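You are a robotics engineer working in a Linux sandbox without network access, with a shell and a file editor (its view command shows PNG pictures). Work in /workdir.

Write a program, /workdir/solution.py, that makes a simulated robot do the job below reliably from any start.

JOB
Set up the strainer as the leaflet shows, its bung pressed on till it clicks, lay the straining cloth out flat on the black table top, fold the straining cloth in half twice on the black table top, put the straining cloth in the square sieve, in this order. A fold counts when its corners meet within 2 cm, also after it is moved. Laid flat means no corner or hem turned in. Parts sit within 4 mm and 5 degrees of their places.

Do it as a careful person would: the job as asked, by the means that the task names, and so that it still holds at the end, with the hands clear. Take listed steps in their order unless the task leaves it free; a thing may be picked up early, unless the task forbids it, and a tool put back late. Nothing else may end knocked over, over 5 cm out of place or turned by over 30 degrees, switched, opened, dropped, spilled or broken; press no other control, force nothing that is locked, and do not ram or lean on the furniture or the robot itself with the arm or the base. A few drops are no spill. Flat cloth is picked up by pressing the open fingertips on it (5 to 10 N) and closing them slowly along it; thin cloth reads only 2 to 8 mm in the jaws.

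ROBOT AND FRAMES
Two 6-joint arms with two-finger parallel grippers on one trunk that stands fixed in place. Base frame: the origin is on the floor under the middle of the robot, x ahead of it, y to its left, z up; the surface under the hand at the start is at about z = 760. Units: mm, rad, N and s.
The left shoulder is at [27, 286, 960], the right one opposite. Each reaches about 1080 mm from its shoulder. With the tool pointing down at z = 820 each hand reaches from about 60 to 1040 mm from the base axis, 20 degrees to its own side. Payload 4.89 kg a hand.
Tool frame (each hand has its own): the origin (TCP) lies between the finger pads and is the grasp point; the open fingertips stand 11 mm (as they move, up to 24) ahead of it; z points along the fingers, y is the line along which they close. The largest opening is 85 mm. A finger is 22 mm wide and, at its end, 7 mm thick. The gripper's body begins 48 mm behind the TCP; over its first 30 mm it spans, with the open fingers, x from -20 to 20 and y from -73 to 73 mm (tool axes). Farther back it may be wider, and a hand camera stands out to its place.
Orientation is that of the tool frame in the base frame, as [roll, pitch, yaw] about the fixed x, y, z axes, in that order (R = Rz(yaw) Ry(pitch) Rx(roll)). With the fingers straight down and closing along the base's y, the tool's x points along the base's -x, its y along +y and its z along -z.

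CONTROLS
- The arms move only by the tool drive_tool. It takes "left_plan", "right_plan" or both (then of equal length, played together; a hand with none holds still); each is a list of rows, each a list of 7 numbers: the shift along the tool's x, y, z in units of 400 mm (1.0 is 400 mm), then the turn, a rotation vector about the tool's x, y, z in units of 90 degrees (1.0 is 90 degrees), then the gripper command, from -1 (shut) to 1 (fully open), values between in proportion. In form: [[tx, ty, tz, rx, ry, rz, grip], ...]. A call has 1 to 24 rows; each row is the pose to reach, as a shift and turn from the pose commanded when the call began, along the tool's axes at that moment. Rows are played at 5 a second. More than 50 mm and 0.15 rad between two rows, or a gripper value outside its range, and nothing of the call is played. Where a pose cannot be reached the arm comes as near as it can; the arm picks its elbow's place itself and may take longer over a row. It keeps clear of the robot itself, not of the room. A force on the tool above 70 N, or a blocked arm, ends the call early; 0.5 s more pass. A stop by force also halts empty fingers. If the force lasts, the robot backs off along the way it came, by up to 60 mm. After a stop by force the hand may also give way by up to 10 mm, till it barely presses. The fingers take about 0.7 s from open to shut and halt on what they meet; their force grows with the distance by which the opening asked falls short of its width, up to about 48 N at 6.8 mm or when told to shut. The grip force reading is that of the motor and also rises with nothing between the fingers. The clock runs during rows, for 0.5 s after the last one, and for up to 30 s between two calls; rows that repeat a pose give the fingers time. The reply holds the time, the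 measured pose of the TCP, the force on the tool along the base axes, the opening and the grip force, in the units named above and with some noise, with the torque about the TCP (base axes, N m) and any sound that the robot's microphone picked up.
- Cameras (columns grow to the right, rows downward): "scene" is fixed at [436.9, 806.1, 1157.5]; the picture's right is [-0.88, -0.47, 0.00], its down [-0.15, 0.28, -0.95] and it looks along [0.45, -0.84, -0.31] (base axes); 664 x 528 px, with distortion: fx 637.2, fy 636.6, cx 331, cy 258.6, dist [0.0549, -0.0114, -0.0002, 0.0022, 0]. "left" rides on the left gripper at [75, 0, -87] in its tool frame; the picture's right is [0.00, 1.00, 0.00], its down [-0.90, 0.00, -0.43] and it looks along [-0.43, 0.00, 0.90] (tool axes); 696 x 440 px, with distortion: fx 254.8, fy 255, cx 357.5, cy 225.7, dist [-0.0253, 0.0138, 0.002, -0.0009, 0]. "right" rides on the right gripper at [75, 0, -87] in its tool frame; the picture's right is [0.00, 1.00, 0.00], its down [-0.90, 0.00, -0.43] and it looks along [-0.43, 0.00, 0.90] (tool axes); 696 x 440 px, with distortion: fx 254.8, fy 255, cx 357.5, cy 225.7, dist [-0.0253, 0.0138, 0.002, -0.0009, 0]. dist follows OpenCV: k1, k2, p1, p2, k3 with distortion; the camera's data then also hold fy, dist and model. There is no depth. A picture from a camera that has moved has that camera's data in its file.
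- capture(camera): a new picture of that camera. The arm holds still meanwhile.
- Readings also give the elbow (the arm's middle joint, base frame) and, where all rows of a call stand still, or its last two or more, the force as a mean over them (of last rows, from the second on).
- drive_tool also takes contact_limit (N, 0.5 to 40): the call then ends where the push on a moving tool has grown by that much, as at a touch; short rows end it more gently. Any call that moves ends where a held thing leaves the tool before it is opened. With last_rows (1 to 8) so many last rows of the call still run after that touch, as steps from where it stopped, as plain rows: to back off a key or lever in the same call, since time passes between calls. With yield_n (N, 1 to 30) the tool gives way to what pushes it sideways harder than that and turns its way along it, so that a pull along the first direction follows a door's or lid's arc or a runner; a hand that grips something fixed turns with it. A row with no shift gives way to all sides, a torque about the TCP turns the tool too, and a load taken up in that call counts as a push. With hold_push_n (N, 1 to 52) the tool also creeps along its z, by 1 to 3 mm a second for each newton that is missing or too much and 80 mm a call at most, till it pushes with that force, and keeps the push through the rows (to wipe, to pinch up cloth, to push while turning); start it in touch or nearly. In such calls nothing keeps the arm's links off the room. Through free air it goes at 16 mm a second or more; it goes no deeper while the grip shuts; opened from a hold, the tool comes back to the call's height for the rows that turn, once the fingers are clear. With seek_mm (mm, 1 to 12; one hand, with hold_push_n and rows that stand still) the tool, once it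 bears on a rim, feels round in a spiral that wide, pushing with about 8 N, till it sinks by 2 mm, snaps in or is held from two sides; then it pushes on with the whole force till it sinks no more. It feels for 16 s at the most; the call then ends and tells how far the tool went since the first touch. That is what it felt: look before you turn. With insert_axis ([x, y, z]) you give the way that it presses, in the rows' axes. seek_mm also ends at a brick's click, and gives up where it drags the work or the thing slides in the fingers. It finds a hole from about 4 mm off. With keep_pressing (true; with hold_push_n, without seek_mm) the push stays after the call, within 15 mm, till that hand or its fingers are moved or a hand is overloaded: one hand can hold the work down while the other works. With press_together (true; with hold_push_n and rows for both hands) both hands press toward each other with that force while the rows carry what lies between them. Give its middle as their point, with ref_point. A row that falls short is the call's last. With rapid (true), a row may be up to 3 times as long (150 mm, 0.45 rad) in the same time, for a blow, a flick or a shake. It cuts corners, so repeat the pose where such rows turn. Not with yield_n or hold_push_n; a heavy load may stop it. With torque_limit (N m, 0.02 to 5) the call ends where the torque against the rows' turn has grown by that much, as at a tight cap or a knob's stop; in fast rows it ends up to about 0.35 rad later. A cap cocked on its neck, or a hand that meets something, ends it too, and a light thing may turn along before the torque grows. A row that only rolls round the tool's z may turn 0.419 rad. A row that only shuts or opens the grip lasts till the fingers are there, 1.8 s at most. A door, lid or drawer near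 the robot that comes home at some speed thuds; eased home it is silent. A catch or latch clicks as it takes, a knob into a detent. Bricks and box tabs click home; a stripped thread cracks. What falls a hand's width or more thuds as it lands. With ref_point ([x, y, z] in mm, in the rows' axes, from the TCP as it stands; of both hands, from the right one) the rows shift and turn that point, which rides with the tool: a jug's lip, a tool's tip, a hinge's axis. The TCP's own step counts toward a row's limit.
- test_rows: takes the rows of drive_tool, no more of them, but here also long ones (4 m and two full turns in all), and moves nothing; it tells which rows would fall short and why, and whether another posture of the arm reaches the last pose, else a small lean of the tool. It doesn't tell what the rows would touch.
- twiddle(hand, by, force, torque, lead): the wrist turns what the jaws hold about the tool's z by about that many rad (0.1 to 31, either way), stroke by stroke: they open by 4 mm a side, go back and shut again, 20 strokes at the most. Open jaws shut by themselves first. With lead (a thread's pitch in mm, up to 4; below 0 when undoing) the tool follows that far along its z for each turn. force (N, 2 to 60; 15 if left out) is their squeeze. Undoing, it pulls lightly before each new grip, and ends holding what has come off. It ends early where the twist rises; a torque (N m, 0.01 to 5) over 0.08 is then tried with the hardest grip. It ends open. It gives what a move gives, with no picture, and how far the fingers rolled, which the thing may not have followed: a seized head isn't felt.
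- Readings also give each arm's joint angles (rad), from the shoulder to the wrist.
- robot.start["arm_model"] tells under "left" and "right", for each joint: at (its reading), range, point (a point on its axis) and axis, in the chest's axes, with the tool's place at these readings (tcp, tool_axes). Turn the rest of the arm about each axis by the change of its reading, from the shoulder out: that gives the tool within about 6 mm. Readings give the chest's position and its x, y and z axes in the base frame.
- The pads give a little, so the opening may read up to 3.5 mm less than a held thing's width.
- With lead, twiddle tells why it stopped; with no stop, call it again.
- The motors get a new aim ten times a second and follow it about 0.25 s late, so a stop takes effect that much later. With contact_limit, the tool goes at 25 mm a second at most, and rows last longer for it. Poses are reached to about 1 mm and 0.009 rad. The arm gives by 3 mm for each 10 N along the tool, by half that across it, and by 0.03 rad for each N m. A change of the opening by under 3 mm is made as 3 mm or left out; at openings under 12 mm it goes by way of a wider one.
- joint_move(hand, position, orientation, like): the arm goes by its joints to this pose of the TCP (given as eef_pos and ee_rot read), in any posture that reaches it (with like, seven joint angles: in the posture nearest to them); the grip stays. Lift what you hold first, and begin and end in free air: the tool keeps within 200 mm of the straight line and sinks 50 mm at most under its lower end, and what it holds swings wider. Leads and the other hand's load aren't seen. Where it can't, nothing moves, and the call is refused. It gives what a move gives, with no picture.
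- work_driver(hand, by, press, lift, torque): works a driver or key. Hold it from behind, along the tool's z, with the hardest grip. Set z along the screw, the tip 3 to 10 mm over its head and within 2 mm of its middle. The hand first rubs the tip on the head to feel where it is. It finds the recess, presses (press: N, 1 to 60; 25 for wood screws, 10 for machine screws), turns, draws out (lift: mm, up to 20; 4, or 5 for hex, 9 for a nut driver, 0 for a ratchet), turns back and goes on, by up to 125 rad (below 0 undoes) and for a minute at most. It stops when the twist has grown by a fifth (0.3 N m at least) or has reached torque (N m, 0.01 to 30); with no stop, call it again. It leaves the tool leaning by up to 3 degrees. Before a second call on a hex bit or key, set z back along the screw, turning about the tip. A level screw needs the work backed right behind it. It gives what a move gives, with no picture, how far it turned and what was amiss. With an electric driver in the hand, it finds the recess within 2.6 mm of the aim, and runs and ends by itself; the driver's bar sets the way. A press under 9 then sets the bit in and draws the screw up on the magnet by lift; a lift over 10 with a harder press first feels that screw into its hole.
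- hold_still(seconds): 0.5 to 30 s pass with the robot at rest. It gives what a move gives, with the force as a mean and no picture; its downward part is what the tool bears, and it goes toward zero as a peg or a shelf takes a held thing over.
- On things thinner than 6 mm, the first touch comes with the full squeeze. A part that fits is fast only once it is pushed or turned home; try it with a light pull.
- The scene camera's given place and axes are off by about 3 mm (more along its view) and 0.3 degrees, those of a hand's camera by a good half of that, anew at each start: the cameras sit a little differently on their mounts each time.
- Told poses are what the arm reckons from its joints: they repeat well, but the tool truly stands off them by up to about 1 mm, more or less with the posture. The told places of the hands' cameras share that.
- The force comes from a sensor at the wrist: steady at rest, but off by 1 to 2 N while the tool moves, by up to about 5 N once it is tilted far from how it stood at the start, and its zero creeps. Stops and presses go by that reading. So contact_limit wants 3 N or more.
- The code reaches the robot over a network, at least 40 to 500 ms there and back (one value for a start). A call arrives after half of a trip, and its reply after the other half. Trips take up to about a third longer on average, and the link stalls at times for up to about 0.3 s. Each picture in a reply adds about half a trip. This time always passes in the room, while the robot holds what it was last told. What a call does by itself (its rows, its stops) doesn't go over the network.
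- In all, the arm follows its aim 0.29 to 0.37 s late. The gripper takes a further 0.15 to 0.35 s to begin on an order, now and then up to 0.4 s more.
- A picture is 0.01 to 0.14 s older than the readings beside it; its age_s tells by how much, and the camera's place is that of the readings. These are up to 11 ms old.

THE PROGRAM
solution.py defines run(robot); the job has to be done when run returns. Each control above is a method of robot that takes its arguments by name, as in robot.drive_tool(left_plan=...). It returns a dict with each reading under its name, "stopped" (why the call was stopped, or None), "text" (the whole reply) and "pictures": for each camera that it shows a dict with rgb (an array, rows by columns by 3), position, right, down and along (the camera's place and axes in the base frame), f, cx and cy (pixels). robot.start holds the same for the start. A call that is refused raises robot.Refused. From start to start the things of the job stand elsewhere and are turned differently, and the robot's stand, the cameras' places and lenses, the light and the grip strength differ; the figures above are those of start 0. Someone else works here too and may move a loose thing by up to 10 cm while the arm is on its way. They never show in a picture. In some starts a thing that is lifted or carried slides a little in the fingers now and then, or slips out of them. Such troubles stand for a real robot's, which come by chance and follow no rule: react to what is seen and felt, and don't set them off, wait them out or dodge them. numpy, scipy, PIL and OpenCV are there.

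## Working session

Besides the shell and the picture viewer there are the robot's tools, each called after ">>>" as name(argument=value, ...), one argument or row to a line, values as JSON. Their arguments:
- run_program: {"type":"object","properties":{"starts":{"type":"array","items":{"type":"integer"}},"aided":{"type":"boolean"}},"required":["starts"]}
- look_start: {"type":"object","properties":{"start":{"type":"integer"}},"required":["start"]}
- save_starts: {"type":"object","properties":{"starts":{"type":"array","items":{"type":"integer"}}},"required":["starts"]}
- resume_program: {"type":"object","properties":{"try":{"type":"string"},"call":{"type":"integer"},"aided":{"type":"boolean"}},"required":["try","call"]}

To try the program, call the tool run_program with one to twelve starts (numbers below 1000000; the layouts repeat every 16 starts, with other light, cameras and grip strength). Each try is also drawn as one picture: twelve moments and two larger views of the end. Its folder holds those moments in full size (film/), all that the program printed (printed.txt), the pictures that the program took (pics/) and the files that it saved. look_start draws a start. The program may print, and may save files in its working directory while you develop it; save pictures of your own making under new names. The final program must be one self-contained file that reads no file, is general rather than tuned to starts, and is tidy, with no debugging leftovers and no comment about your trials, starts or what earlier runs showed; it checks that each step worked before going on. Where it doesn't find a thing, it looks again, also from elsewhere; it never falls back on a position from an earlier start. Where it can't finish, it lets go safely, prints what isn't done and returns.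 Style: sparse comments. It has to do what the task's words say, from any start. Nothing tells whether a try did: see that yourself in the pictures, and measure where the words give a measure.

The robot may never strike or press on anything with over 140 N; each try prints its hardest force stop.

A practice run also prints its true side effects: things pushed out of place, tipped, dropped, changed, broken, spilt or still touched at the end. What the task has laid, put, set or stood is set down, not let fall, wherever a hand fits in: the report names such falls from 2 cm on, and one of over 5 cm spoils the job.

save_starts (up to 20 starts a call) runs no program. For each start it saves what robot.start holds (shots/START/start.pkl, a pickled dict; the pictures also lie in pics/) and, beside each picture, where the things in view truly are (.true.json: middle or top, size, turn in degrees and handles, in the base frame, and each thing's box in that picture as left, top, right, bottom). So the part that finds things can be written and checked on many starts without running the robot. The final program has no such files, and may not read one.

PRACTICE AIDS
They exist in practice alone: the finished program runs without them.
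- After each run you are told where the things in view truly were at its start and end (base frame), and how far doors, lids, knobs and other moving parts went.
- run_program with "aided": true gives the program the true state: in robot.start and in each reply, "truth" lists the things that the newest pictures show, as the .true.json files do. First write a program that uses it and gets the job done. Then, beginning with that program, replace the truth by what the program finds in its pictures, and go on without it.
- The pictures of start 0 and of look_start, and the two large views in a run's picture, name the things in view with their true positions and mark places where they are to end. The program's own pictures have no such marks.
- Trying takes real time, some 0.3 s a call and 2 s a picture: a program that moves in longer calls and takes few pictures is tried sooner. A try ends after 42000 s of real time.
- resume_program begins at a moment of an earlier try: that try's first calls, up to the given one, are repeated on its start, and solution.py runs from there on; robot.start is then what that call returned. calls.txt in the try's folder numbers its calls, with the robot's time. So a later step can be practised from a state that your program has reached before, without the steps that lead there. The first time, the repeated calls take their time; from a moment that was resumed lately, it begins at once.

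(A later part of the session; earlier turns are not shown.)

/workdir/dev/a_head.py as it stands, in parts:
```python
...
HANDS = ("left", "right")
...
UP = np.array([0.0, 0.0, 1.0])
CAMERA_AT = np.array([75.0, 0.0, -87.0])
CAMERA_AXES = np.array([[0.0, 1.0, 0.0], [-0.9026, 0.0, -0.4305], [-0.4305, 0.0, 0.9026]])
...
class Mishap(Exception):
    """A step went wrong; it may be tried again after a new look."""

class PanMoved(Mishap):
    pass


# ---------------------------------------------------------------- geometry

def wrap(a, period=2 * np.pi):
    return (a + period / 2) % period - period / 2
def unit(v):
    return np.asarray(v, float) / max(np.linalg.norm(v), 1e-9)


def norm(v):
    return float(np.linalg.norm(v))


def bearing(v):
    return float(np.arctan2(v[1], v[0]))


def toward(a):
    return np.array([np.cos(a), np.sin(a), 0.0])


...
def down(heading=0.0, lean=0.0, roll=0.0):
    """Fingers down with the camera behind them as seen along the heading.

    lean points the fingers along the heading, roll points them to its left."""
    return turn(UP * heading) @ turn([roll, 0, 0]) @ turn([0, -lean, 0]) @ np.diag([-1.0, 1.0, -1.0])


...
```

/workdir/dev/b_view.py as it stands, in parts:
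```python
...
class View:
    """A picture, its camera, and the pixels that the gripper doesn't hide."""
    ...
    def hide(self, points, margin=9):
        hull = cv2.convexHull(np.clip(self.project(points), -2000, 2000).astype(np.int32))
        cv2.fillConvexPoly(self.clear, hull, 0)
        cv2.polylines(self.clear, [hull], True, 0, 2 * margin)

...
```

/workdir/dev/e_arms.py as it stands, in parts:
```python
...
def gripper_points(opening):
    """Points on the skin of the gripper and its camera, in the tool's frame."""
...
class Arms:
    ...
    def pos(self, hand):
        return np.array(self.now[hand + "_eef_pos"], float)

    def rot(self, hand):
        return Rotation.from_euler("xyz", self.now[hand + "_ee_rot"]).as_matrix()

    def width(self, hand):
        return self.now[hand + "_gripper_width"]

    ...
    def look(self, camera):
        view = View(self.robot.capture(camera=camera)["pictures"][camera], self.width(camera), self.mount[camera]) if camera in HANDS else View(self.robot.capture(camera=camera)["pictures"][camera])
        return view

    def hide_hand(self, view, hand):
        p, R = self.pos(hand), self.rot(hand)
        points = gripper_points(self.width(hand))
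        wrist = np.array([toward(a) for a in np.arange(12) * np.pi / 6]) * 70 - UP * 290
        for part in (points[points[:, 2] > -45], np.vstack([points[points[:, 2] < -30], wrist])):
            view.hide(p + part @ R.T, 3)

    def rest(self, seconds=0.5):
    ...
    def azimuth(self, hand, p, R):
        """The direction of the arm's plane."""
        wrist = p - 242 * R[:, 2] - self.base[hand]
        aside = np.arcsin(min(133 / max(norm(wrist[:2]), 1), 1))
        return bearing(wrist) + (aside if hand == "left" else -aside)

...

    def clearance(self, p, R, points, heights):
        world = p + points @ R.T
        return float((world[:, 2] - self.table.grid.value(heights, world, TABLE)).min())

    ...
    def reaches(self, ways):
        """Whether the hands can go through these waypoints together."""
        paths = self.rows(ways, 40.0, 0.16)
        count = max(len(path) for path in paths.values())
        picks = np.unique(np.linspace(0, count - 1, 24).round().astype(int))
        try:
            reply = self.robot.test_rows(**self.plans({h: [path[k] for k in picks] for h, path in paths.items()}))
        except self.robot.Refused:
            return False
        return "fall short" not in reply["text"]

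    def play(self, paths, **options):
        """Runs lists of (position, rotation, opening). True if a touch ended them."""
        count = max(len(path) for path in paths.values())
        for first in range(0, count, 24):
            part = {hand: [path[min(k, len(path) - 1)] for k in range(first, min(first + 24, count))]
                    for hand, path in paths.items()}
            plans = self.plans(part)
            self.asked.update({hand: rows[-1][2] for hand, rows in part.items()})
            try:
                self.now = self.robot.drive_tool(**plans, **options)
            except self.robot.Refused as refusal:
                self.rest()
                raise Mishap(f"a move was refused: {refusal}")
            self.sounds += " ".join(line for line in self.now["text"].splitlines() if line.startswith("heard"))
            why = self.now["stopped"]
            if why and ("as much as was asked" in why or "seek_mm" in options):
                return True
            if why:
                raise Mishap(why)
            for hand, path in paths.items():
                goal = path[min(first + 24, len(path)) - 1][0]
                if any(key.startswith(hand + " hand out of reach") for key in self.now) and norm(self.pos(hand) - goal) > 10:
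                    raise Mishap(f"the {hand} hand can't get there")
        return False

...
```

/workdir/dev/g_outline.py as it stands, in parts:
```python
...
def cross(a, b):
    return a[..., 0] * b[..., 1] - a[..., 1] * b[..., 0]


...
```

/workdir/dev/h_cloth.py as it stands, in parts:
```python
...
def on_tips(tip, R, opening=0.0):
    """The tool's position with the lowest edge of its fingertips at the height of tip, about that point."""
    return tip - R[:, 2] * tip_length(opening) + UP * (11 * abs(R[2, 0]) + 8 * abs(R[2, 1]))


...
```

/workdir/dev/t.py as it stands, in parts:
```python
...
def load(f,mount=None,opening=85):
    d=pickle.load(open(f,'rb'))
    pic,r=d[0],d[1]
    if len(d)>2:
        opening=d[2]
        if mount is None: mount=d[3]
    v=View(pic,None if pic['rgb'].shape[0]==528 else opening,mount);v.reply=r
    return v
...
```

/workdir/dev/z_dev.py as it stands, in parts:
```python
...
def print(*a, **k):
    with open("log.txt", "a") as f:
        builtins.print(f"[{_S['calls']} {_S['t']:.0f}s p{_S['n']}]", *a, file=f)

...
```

```bash
cd /workdir; cat > /tmp/fit.py <<'E'
import re,collections
D=[]
for d in sorted(glob.glob('/workdir/runs/044_*')): D+=pickle.load(open(d+'/near.pkl','rb'))
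A=Arms.__new__(Arms);A.base={'left':np.array([60,420,960.]),'right':np.array([60,-420,960.])}
def balls(hand,p,R,opening):
    az=A.azimuth(hand,p,R);out,across=toward(az),toward(az+np.pi/2)
    z=R[:,2];s=1 if hand=='left' else -1
    w2=p-242*z;link=unit(np.cross(z,across));w1=w2-100*link;w0=w1+s*across*127
    reach=w0-A.base[hand];r,h=reach@out,reach[2];span=np.hypot(r,h)
    a=np.arctan2(h,r)+np.arccos(np.clip((425**2+span**2-392**2)/(2*425*span),-1,1))
    elbow=A.base[hand]+425*(out*np.cos(a)+UP*np.sin(a))
    w=opening/2
    segs=[(p+z*15+R[:,1]*(w+3),p-z*40+R[:,1]*(w+18),14,'finger'),(p+z*15-R[:,1]*(w+3),p-z*40-R[:,1]*(w+18),14,'finger'),(p-z*75,p-z*142,42,'body'),(p+R@[75,-10,-92],p+R@[75,10,-92],30,'cam'),(p-z*142,w2-z*20,42,'w3'),(w2,w1-link*20,42,'w2'),(w1,w0+s*across*15,42,'w1'),(w0,elbow,45,'fore'),(elbow,elbow-s*across*150,62,'elbow'),(elbow-s*across*138,A.base[hand]-s*across*138,60,'upper')]
    P=[];r=[];n=[]
    for a,b,rad,name in segs:
        k=int(norm(b-a)/20)+2;P+=list(np.linspace(a,b,k));r+=[rad]*k;n+=[name]*k
    return np.array(P),np.array(r),n,elbow
def gap(poses,opening):
    a,b=(balls(h,*poses[h],opening) for h in HANDS)
    G=np.linalg.norm(a[0][:,None]-b[0],axis=2)-a[1][:,None]-b[1]
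    i,j=np.unravel_index(G.argmin(),G.shape);return G[i,j],tuple(sorted((a[2][i],b[2][j])))
res=collections.defaultdict(list);err=[]
for e in D:
    n=e['now'];poses={h:(np.array(n[h+'_eef_pos']),Rotation.from_euler('xyz',n[h+'_ee_rot']).as_matrix()) for h in HANDS}
    kind='contact' if n['stopped'] else 'meet' if 'would meet' in n['text'] else 'free'
    g,pair=gap(poses,e['opening']);res[kind,pair].append(int(g))
    err.append(balls('left',*poses['left'],0)[3]-n['left_elbow'])
print(np.median(err,0),np.percentile(np.abs(err),95,axis=0))
for k in sorted(res): print(k,sorted(res[k]))
E
dev/py < /tmp/fit.py
```

```text
[ 2.85  6.17 -0.03] [4.58 7.05 0.57]
('contact', ('body', 'body')) [3, 5, 5, 8, 9, 9, 10, 10, 11, 11, 13, 18, 21, 21, 21, 22, 22, 22, 22, 22, 33, 38, 40, 40, 43]
('contact', ('body', 'cam')) [-29, -22, -15, -15, -14, -9, -8, 0, 2]
('contact', ('body', 'finger')) [0, 2, 3, 3, 7, 9, 10, 11, 19]
('contact', ('cam', 'cam')) [-11]
('contact', ('finger', 'finger')) [-2, 1, 10, 12, 13, 16, 16, 16, 17, 19, 19, 21, 24, 25, 36]
('contact', ('w2', 'w2')) [-1, 0, 0, 1, 1, 1, 2, 5, 6, 8, 8, 11, 11, 12, 12, 13, 15, 19]
('contact', ('w2', 'w3')) [0, 0, 0, 0, 0, 0, 2, 3, 5, 5, 7, 7, 8, 8, 8, 8, 9, 9, 10, 10, 10, 10, 11, 11, 11, 11, 12, 12, 14, 14, 18, 18, 20]
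('free', ('body', 'body')) [-4, -2, 0, 0, 0, 0, 0, 0, 0, 0, 0, 0, 0, 0, 2, 3, 3, 4, 4, 4, 4, 4, 5, 5, 5, 6, 9, 9, 10, 10, 10, 10, 10, 10, 10, 10, 11, 11, 11, 11, 11, 11, 12, 12, 12, 12, 12, 13, 13, 13, 14, 14, 14, 39, 39]
('free', ('body', 'cam')) [-32, -32, -30, -28, -22, -21, -8, -5, -5, -4, -3]
('free', ('body', 'finger')) [-8, -7, -4, -2, -1, -1, -1, 0, 0, 5, 6, 6, 6, 9]
('free', ('cam', 'cam')) [-18]
('free', ('finger', 'finger')) [-9, -7, -7, -3, -1, 0, 0, 2, 7, 8, 8, 23, 24, 30, 33, 34]
('meet', ('body', 'body')) [2, 2, 4, 6, 6, 6, 10, 10, 10, 15, 18, 19, 19, 20, 21, 38, 38]
('meet', ('body', 'cam')) [-36, -35, -34, -30, -21, -20, -2, 0, 0]
('meet', ('body', 'finger')) [-1, 0, 8, 8, 8, 9, 11]
('meet', ('cam', 'cam')) [-19]
('meet', ('finger', 'finger')) [2, 6, 16, 18, 18, 24]
('meet', ('w2', 'w2')) [-5, -4, -4, 1, 8]
('meet', ('w2', 'w3')) [-5, -3, -2, 0, 0, 2, 3, 4, 13]
```

```bash
cd /workdir; sed -n 1,330p dev/f_strainer.py
```

```text
# ---------------------------------------------------------------- the job

class Bench:
    """Finding things, and the grasps that all parts share."""

    def __init__(self, robot):
        self.table = Table()
        self.arms = Arms(robot, self.table)
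        self.pan = self.sieve = self.sighting = self.lead = None

    def overview(self, shift=0.0):
        views = []
        for x, lean in ((400.0, -0.1), (690.0, 0.0)):
            self.arms.move_all({h: [(at(self.arms.pos(h), max(self.arms.pos(h)[2], TABLE + 300)),),
                                    ([x + shift, y + shift, TABLE + 440], down(0, lean), 85.0)]
                                for h, y in zip(HANDS, (260, -210))}, 48.0)
            views += [self.arms.look(h) for h in HANDS]
        return views

    def survey(self):
        table = self.table
        for shift in (0.0, 60.0, -50.0):
            views = self.overview(shift)
            pan = search_pan(views)
            if pan is not None and table.find_top(views) and table.find_board(views) and table.find_leaflet(views):
                break
        else:
            raise GiveUp("the table, the pan, the board or the leaflet can't be seen")
        self.set_pan(pan)
        table.trim_top()
        self.note_loose_things(views)
        return views

    def note_loose_things(self, views):
        table = self.table
        sieve = search_sieve(views, table.grid)
        if sieve is not None:
            self.mark_sieve(sieve)
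        cloth = table.cloth_in(views)
        if cloth is not None:
            table.things["cloth"] = morph(cloth, cv2.MORPH_DILATE, 1), CLOTH_HEAP

    def set_pan(self, pose):
        self.pan = pose
        grid = self.table.grid
        outer, inner = (grid.polygon(square(pose, pose[2], PAN_SIDE + extra)) for extra in (2, -12))
        self.table.things.update(pan=(outer, PAN_HEIGHT), walls=(outer & ~inner, PAN_HEIGHT))

    def mark_sieve(self, pose):
        self.table.mark("sieve", square(pose, pose[3], SIEVE_SIDE + 2), pose[2] - TABLE + 2)

    def pan_point(self, x=0.0, y=0.0, z=0.0):
        return at(self.pan, TABLE) + turn(UP * self.pan[2]) @ [x, y, z]

    def calibrate_on_pan(self):
        """Measures the pan from several sides, and with it how the left camera sits on its hand."""
        arms = self.arms
        for _ in range(3):
            rim = self.pan_point(z=PAN_HEIGHT)
            radial = bearing(rim - arms.base["left"])
            views = [arms.inspect("left", rim, radial + h, height, ahead)
                     for h, height, ahead in ((0.1, 300, 50), (1.6, 250, 30), (-1.3, 260, 30), (-1.3, 170, 40))]
            pose, mount, share = fit_outline(views, [v.grey for v in views], pan_outline, self.pan, [20, 20, 0.2], 2,
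                                             (9, 4, 2.5, 2), arms.mount["left"])
            notches = notch_evidence(views, pose)
            print("pan", pose, mount, share, notches)
            if share > 0.8 and abs(notches) > 1.5:
                pose[2] = wrap(pose[2] + (notches < 0) * np.pi / 2, np.pi)
                arms.mount["left"] = mount
                return self.set_pan(pose)
            self.search_for_pan()
        raise GiveUp("the pan can't be made out")

    def search_for_pan(self):
        pose = search_pan(self.overview(np.random.uniform(-40, 40)))
        if pose is not None:
            self.set_pan(pose)

    def recheck_pan(self, view):
        """Follows small shifts of the pan; a large one is a mishap."""
        for reaches in ((4, 2.5, 2), (14, 7, 3, 2)):
            pose, _, share = fit_outline([view], [view.grey], pan_outline, self.pan, [3, 3, 0.03], 2, reaches)
            if share > 0.7:
                break
        print("recheck", pose - self.pan, share)
        if share < 0.55:
            raise PanMoved("the pan isn't where it was")
        self.set_pan(pose)

    def best_pose(self, hand, options, opening, without):
        """Of (position, rotation, merit) the best one that the hand reaches without touching anything else."""
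        arms, points = self.arms, gripper_points(opening)
        maps = [self.table.heights(without, margin) for margin in (0, 6, 15)]
        best = None
        for p, R, merit, *rest in options:
            slack = min(arms.slack(hand, p, R), arms.slack(hand, p + UP * 110, R))
            clear = [arms.clearance(p, R, points, heights) > -1.5 for heights in maps]
            score = merit + min(slack, 40) / 40 + 3 * clear[0] + sum(clear)
            hard = arms.clearance(p, R, points, self.table.heights(without + ("cloth",))) if not clear[0] else 0
            if slack > 0 and hard > -1.5 and (best is None or score > best[0]):
                best = score, p, R, *rest
        return None if best is None else best[1:]

    def grasp(self, hand, p, R, opening, shut, widths, still_there=None):
        """Goes down to p with the fingers open, shuts them, and checks that they hold something of that width."""
        arms = self.arms
        arms.travel(hand, p + UP * 32, R, opening)
        if still_there and not still_there(arms.look(hand)):
            raise Mishap("it has been moved")
        touched = arms.move(hand, p, R, step=5.0, contact_limit=6)
        if touched and arms.pos(hand)[2] > p[2] + 6:
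            arms.move(hand, p + UP * 50)
            raise Mishap("the fingers met something on the way down")
        if touched:
            arms.move(hand, arms.pos(hand) + UP * 0.8)
        arms.jaws(hand, shut)
        if not widths[0] < arms.width(hand) < widths[1]:
            arms.jaws(hand, opening)
            arms.move(hand, p + UP * 50)
            raise Mishap("the fingers didn't get hold of it")

    def let_go(self, hand, opening, rise=45.0):
        arms = self.arms
        arms.jaws(hand, opening)
        arms.load[hand] = np.zeros((0, 3))
        arms.move(hand, arms.pos(hand) - arms.rot(hand)[:, 2] * rise, step=20.0)

    def set_down(self, hand, p, R, opening):
        """Lowers what the hand holds till it stands, about at the pose p, and lets go."""
        arms = self.arms
        arms.travel(hand, p + UP * 14, R, step=32.0)
        arms.move(hand, p - UP * 8, R, step=4.0, contact_limit=4)
        self.let_go(hand, opening)

    def free_spot(self, size, yaws, without=(), near=(480.0, 0.0), hands=HANDS):
        """The place and yaw for a rectangle on the bare table, within the hands' reach and near a given place."""
        grid, room = self.table.grid, self.table.room(without).astype(np.float32)
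        reach = np.max([np.linalg.norm(grid.xy - self.arms.base[h][:2], axis=2) for h in hands], axis=0)
        cost = 0.03 * np.linalg.norm(grid.xy - near[:2], axis=2)
        cost += np.maximum(reach - 760, 0) + np.maximum(340 - grid.xy[..., 0], 0)
        half = norm(size) / 2 + grid.step
        window = Grid((-half, -half), (half, half), grid.step)
        best = None
        for k, yaw in enumerate(yaws):
            kernel = window.polygon(square((0, 0), yaw, *size)).astype(np.uint8)
            taken = cv2.filter2D((room == 0).astype(np.float32), -1, kernel / kernel.sum())
            score = np.minimum(cv2.erode(room, kernel), 30) - 300 * taken - cost - 0.5 * k
            cell = np.unravel_index(np.argmax(score), grid.shape)
            if best is None or score[cell] > best[0]:
                best = score[cell], grid.place(cell), yaw
        return best[1:]

    def recover(self):
        """After a mishap: sets down whatever a hand still holds, and lifts both hands clear."""
        arms = self.arms
        arms.rest()
        for hand in HANDS:
            try:
                if len(arms.load[hand]):
                    self.lead = arms.pos(hand) + arms.rot(hand) @ arms.load[hand].mean(0)
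                if len(arms.load[hand]) and arms.width(hand) > 0.6 and arms.asked[hand] < arms.width(hand):
                    p, R = arms.pos(hand), arms.rot(hand)
                    load = arms.load[hand] @ R.T
                    middle, size, angle = cv2.minAreaRect(load[:, :2].astype(np.float32))
                    spot, _ = self.free_spot(np.array(size) + 60, [np.radians(angle)], near=p, hands=(hand,))
                    self.set_down(hand, at(spot - middle, TABLE - load[:, 2].min()), R, arms.width(hand) + 16)
                    self.lead = spot
            except Mishap as mishap:
                print("while setting down:", mishap)
            arms.load[hand] = np.zeros((0, 3))
            try:
                if arms.asked[hand] < 14:
                    arms.jaws(hand, arms.width(hand) + 14)
                arms.move(hand, at(arms.pos(hand), max(arms.pos(hand)[2], TABLE + 150)), step=25.0)
            except Mishap as mishap:
                print("while lifting clear:", mishap)

    def persist(self, what, step, tries):
        """Repeats a step till it reports that its work is done."""
        for _ in range(tries):
            try:
                if step():
                    print("done:", what)
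                    return
            except Mishap as mishap:
                print(f"{what}: {mishap}")
                self.recover()
                self.sighting = None
                if isinstance(mishap, PanMoved):
                    self.search_for_pan()
                    self.calibrate_on_pan()
        raise GiveUp(f"no success with {what}")


class Strainer(Bench):
    """The leaflet's steps: bung, bars, sieve."""

    def __init__(self, robot):
        super().__init__(robot)
        self.filled, self.misses, self.strays = set(), [], []
        self.pressed = False

    def look_round(self):
        views = self.overview(np.random.uniform(-40, 40))
        self.note_loose_things(views)
        return views

    def nearer_hand(self, p, reach=860):
        return "left" if norm((p[:3] - self.arms.base["left"])[:2]) < reach or p[1] > -60 else "right"

    # ------------------------------------------------------------ bung

    def measure_bung(self, hand, near):
        """The bung's middle, the direction of its closed end, and a picture from above."""
        radial = bearing(near - self.arms.base[hand])
        views = [self.arms.inspect(hand, near, radial, 230, 100)]
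        outline = red_blob(views[0], near)
        if outline is not None:
            near = views[0].on_plane(outline.mean(0), near[2])
        views.append(self.arms.inspect(hand, near, radial, 180, 0))
        found = fit_bung(views, near) or fit_bung(views[1:], near)
        if found is None:
            raise Mishap("the bung isn't where it was")
        centre, axis = found
        if centre[2] < TABLE + BUNG_SIZE / 2 + 5 and not self.table.grid.value(self.table.things["pan"][0], centre)[0]:
            centre = views[1].on_plane(views[1].project(centre), TABLE + BUNG_SIZE / 2)
        view = views[1]
        if axis[2] < 0.5:
            view = self.arms.inspect(hand, centre, radial + wrap(bearing(axis) - radial, np.pi), 160, 110)
            axis = axis * np.sign(axis @ (view.pos - centre))
        return centre, -axis if shows_hole(view, centre, axis) else axis, views[1]

    def take_bung(self, hand, centre, view, frames, bite):
        """Grips the bung in the best of some (rotation, merit), keeping the fingertips off the cloth."""
        arms, options = self.arms, []
        light = np.log(whiteness(view) + 20)
        for R, merit in frames:
            p = centre - R[:, 2] * (tip_length(BUNG_SIZE) - bite)
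            feet = box_corners(np.linspace(-13, 13, 7), (-27, -22, -18, -15, 15, 18, 22, 27), (0,))
            feet = at(centre, TABLE + 6) + feet @ turn(UP * heading_of(R)).T
            swing = abs(wrap(heading_of(R) - heading_of(arms.rot(hand))))
            options.append((p, R, merit - 0.1 * swing - 12 * view.sample(light, feet).mean()))
        pose = self.best_pose(hand, options, 36, ("bung", "pan", "cloth"))
        if pose is None:
            return None
        self.grasp(hand, *pose, 36, 17, (19.5, 26))
        p, R = arms.pos(hand), arms.rot(hand)
        held = R.T @ (centre - p) * [1, 0, 1]
        arms.load[hand] = held + box_corners((-12, 12), (-12, 12), (-12, 12)) @ R
        arms.move(hand, p + UP * 25, step=12.0)
        return held

    def put_bung_down(self, hand, held, frames):
        place = at(self.free_spot(np.array([90.0, 90.0]), [0.0])[0], TABLE + BUNG_SIZE / 2)
        options = []
        for swing in np.radians(np.arange(-180, 180, 15)):
            for R in (turn(UP * swing) @ R for R in frames):
                options.append((place - R @ held, R, -0.2 * abs(wrap(heading_of(R) - heading_of(self.arms.rot(hand))))))
        pose = self.best_pose(hand, options, 36, ())
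        if pose is None:
            raise Mishap("no way to set the bung down")
        self.set_down(hand, *pose, 44)
        return place

    def turn_bung(self, hand, centre, axis, view):
        """Gives a bung that isn't upright a quarter turn, or else brings it to where there is room for that."""
        lying = abs(axis[2]) < 0.5
        headings = bearing(axis) + np.array([0, np.pi]) if lying else np.radians(np.arange(-180, 180, 20))
        frames = [(down(h, lean), 0.0) for h in headings for lean in (0.58, -0.99)
                  if not lying or lean * (toward(h) @ axis) < 0]
        held = self.take_bung(hand, centre, view, frames, 2.0)
        if held is not None:
            R = self.arms.rot(hand)
            return self.put_bung_down(hand, held, [turn(unit(np.cross(UP, R[:, 2])) * np.pi / 2) @ R])
        held = self.take_bung(hand, centre, view, [(down(h, lean), -abs(lean)) for h in headings for lean in (0, 0.3, -0.3)], 5.0)
        if held is None:
            raise Mishap("no way to reach the bung")
        return self.put_bung_down(hand, held, [self.arms.rot(hand)])

    def press_bung(self, held):
        """Sets the held bung on the nipple and pushes till it clicks."""
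        arms = self.arms
        grip = arms.rot("left")
        nipple = self.pan_point(z=NIPPLE_TOP + BUNG_SIZE / 2)
        options = []
        for swing in np.radians(np.arange(-180, 180, 15)):
            R = turn(UP * swing) @ grip
            options.append((nipple - R @ held, R, -0.2 * abs(wrap(heading_of(R) - bearing(nipple - arms.base["left"])))))
        pose = self.best_pose("left", options, 40, ("pan",))
        if pose is None:
            raise Mishap("no way to reach the nipple")
        p, R = pose
        arms.travel("left", p + UP * 130, R, step=36.0)
        self.recheck_pan(arms.look("left"))
        p = self.pan_point(z=NIPPLE_TOP + BUNG_SIZE / 2) - R @ held
        arms.move("left", p + UP * 8, R, step=30.0)
        arms.settle("left", p + UP * 8, R)
        arms.sounds = ""
        arms.move("left", p - UP * 16, R, step=3.0, contact_limit=6)
        print("touch", arms.pos("left") - p, arms.force("left"))
        arms.load["left"] = np.zeros((0, 3))
        if not self.clicked():
            seek = {"seek_mm": 4} if arms.pos("left")[2] > p[2] - 3 else {}
            arms.play({"left": [(arms.pos("left"), arms.rot("left"), 0.0)] * 8},
                      hold_push_n=45, insert_axis=(R.T @ -UP).tolist(), **seek)
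        print("pushed", arms.pos("left") - p, arms.force("left"))
        self.let_go("left", 40, 70)

    def clicked(self):
        return "snap" in self.arms.sounds or "click" in self.arms.sounds

    def push_bung_home(self, centre):
        """Presses on the bung's top with the shut fingertips."""
        arms = self.arms
        top = centre + UP * (BUNG_SIZE / 2 + tip_length(0))
        options = [(top, down(h), -abs(wrap(h - heading_of(arms.rot("left"))))) for h in np.radians(np.arange(0, 360, 15))]
        pose = self.best_pose("left", options, 0, ("pan",))
        if pose is None:
            raise Mishap("no way to reach the nipple")
        arms.travel("left", top + UP * 60, pose[1], 0.0)
        arms.move("left", top + UP * 6, pose[1], step=25.0)
        arms.settle("left", top + UP * 6, pose[1])
        arms.move("left", top - UP * 8, pose[1], step=3.0, contact_limit=6)
        arms.play({"left": [(arms.pos("left"), arms.rot("left"), 0.0)] * 15}, hold_push_n=52)
        print("pressed", arms.pos("left") - top, arms.force("left"))
        arms.move("left", top + UP * 60, step=20.0)

    def fit_bung_step(self):
        if self.sighting is None:
```

```bash
cd /workdir; dev/py <<'E'
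rows=[]
for d in sorted(glob.glob('/workdir/runs/04[0-3]_*')):
    L=open(d+'/log.txt').read().splitlines();K=None
    import re
    for l in L:
        m=re.search(r'truth (\[\[.*\]\]) (\S+) (\S+)',l)
        if m: K=np.array(eval(m.group(1)));op=m.group(3)
        m=re.search(r'quad (\[\[.*\]\]) \[(.*?)\] \[(.*?)\] (\S+) (\S+)',l)
        if m and float(m.group(5))>0.88:
            Q=np.array(eval(m.group(1)));dd=np.linalg.norm(Q[:,None]-K[None,:,:2],axis=2);k=dd.argmin(1)
            print(d[-11:],m.group(5),op,'sides',m.group(2),'| blunt',m.group(3),'| stray',m.group(4),'| off',dd.min(1).round().astype(int),'z',K[k,2]-761)
E
```

```text
/041_start1 0.889 0.86 sides 284. 317. 274. 308. | blunt 1. 5. 4. 4. | stray 9.0 | off [ 2 37 32  2] z [5 0 2 0]
/041_start1 0.927 0.89 sides 290. 321. 283. 318. | blunt 3. 6. 4. 2. | stray 4.3 | off [ 4 36 34  2] z [5 0 2 0]
/041_start1 0.902 0.88 sides 287. 323. 282. 315. | blunt 3. 4. 5. 2. | stray 6.8 | off [ 4 37 35  1] z [7 0 3 0]
041_start11 0.991 0.97 sides 311. 316. 302. 311. | blunt 1. 3. 2. 3. | stray 5.4 | off [1 4 3 3] z [4 3 0 3]
043_start10 0.933 0.92 sides 298. 311. 295. 290. | blunt 2. 0. 0. 3. | stray 9.4 | off [4 2 2 6] z [ 7  3  4 10]
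043_start10 1.008 0.98 sides 315. 319. 316. 311. | blunt 2. 2. 4. 1. | stray 6.6 | off [2 1 5 1] z [0 2 1 5]
043_start13 0.945 0.92 sides 294. 305. 302. 298. | blunt 1. 1. 6. 1. | stray 14.0 | off [ 6  1 13  1] z [ 3 10  9  1]
043_start13 0.988 0.97 sides 311. 314. 312. 312. | blunt 1. 3. 7. 2. | stray 6.3 | off [ 2  2 14  2] z [2 3 9 2]
043_start13 1.004 0.98 sides 312. 316. 318. 315. | blunt  1.  2. 10.  2. | stray 6.8 | off [ 2  1 17  2] z [2 3 9 2]
043_start13 0.993 0.97 sides 313. 317. 309. 304. | blunt 1. 3. 8. 2. | stray 7.0 | off [ 3  2 14  1] z [1 4 9 0]
043_start13 1.013 0.98 sides 316. 316. 320. 313. | blunt  2.  3. 12.  2. | stray 8.2 | off [ 4  1 18  2] z [0 4 9 3]
043_start14 0.884 0.87 sides 279. 311. 296. 297. | blunt 1. 4. 3. 4. | stray 9.2 | off [ 1 30  4  4] z [0 0 2 0]
043_start14 0.921 0.9 sides 279. 314. 300. 312. | blunt 2. 3. 7. 5. | stray 6.0 | off [ 1 30 16  3] z [0 0 0 0]
043_start14 0.906 0.88 sides 284. 318. 298. 310. | blunt 3. 4. 5. 2. | stray 6.7 | off [ 1 30 17  1] z [0 0 0 2]
043_start14 0.918 0.9 sides 282. 308. 305. 314. | blunt 2. 4. 9. 4. | stray 12.1 | off [ 1 30 11  1] z [0 0 0 0]
043_start14 0.906 0.89 sides 284. 314. 304. 299. | blunt 2. 6. 7. 3. | stray 8.3 | off [ 2 32  8  2] z [0 0 1 0]
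/043_start3 0.928 0.91 sides 308. 300. 276. 312. | blunt 1. 0. 8. 6. | stray 8.6 | off [ 3  2 41  3] z [0 4 0 0]
/043_start3 0.948 0.93 sides 318. 308. 283. 310. | blunt 4. 1. 2. 4. | stray 6.0 | off [ 1  1 37  1] z [ 0  3 -1  0]
/043_start3 0.889 0.86 sides 298. 288. 284. 294. | blunt  5. 17.  3.  4. | stray 20.5 | off [ 3 30 27 21] z [0 0 0 0]
/043_start9 0.896 0.88 sides 290. 315. 290. 279. | blunt 5. 2. 1. 3. | stray 16.6 | off [15  1  0 16] z [0 1 5 0]
/043_start9 0.99 0.97 sides 317. 318. 314. 307. | blunt 1. 4. 1. 3. | stray 6.3 | off [3 2 2 4] z [4 0 6 3]
```

```bash
cd /workdir; python3 - <<'E'
import re
def sub(f,a,b,n=1):
    s=open(f).read(); assert s.count(a)>=1,(f,a); open(f,'w').write(s.replace(a,b) if n==0 else s.replace(a,b,n))
sub('dev/a_head.py','''class PanMoved(Mishap):
    pass
''','''class PanMoved(Mishap):
    pass


class Slipped(Mishap):
    pass
''')
f='dev/e_arms.py'
sub(f,'''        view = View(self.robot.capture(camera=camera)["pictures"][camera], self.width(camera), self.mount[camera]) if camera in HANDS else View(self.robot.capture(camera=camera)["pictures"][camera])
        return view

    def hide_hand(self, view, hand):
        p, R = self.pos(hand), self.rot(hand)
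        points = gripper_points(self.width(hand))
        wrist = np.array([toward(a) for a in np.arange(12) * np.pi / 6]) * 70 - UP * 290
        for part in (points[points[:, 2] > -45], np.vstack([points[points[:, 2] < -30], wrist])):
            view.hide(p + part @ R.T, 3)
''','''        pic = self.robot.capture(camera=camera)["pictures"][camera]
        return View(pic, self.width(camera), self.mount[camera]) if camera in HANDS else View(pic)
''')
sub(f,'''    def clearance(self''','''    def balls(self, hand, p, R):
        """The hand, wrist and forearm as balls: x, y, z and radius."""
        azimuth = self.azimuth(hand, p, R)
        out, across = toward(azimuth), toward(azimuth + np.pi / 2)
        wrist = p - 242 * R[:, 2]
        link = wrist - 104 * unit(np.cross(R[:, 2], across))
        cuff = link + across * (135 if hand == "left" else -135)
        reach = cuff - self.base[hand]
        rise = np.arctan2(reach[2], reach @ out) + np.arccos(min((norm(reach) ** 2 + 26961) / (850 * norm(reach)), 1))
        elbow = self.base[hand] + 425 * (out * np.cos(rise) + UP * np.sin(rise))
        knuckle, camera = R[:, 1] * 48 - R[:, 2] * 55, p + R @ CAMERA_AT
        parts = [(p + knuckle, p + knuckle - R[:, 1] * 96, 26), (p, wrist - 20 * R[:, 2], 43), (camera, camera, 24),
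                 (wrist, link, 45), (link, cuff, 45), (cuff, elbow, 46)]
        return np.vstack([np.linspace(np.r_[a, r], np.r_[b, r], int(norm(b - a) / 25) + 2) for a, b, r in parts])

    def gap(self, poses):
        """The least distance between the arms; a hand without a pose stays where it is."""
        a, b = (self.balls(h, *poses.get(h, (self.pos(h), self.rot(h)))[:2]) for h in HANDS)
        return float((np.linalg.norm(a[:, None, :3] - b[:, :3], axis=2) - a[:, None, 3] - b[:, 3]).min())

    def least_gap(self, paths):
        return min(self.gap(dict(zip(paths, poses))) for poses in zip(*paths.values()))

    def clearance(self''')
sub(f,'''        paths = self.rows(ways, 40.0, 0.16)
''','''        paths = self.rows(ways, 40.0, 0.16)
        if self.least_gap(paths) < min(ARM_GAP - 6, self.gap({}) - 1):
            return False
''')
sub(f,'''            if why:
                raise Mishap(why)''','''            if why:
                raise (Slipped if "left the tool" in why else Mishap)(why)''')
sub('dev/a_head.py','''CAMERA_AT =''','''ARM_GAP = 30.0
CAMERA_AT =''')
E
dev/py <<'E'
import collections
D=[]
for d in sorted(glob.glob('/workdir/runs/044_*')): D+=pickle.load(open(d+'/near.pkl','rb'))
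A=Arms.__new__(Arms);A.base={'left':np.array([60,420,960.]),'right':np.array([60,-420,960.])}
res=collections.defaultdict(list);t=time.time()
for e in D:
    A.now=n=e['now']
    res['contact' if n['stopped'] else 'meet' if 'would meet' in n['text'] else 'free'].append(int(A.gap({})))
print((time.time()-t)/len(D))
for k in res: print(k,np.percentile(res[k],[0,25,50,75,90,97,100]))
for c in ([500,50,780],[700,0,780]):
  for ang in (0,30,60,90,120,150,180):
    line=toward(np.radians(ang));row=[]
    for span,lean,off in ((238,0,np.pi/2),(270,0,0),(116,0,0),(116,.15,0),(116,.3,0),(116,.45,0)):
        P={}
        for h,s in zip(HANDS,(1,-1)):
            R=down(bearing(-s*line)+off,lean);P[h]=(on_tips(c+s*line*span/2,R),R)
        row.append(int(A.gap(P)))
    print(c,ang,row)
E
```

```text
0.00038338895045021026
meet [-37.  -24.  -20.   -8.    7.7  11.   13. ]
contact [-35.  -20.   -6.5  12.   17.   21.   23. ]
free [-45.   -38.   -32.   -28.   -21.   -16.52   0.  ]
[500, 50, 780] 0 [56, 87, -42, 19, 44, 51]
[500, 50, 780] 30 [90, 122, 1, 37, 44, 51]
[500, 50, 780] 60 [90, 168, 24, 37, 44, 51]
[500, 50, 780] 90 [90, 180, 26, 37, 44, 51]
[500, 50, 780] 120 [90, 177, 26, 37, 44, 51]
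[500, 50, 780] 150 [90, 136, 10, 37, 44, 51]
[500, 50, 780] 180 [66, 95, -28, 29, 44, 51]
[700, 0, 780] 0 [54, 85, -47, 16, 44, 51]
[700, 0, 780] 30 [90, 121, 0, 37, 44, 51]
[700, 0, 780] 60 [90, 168, 23, 37, 44, 51]
[700, 0, 780] 90 [90, 180, 26, 37, 44, 51]
[700, 0, 780] 120 [90, 168, 23, 37, 44, 51]
[700, 0, 780] 150 [90, 121, 0, 37, 44, 51]
[700, 0, 780] 180 [54, 85, -47, 16, 44, 51]
```

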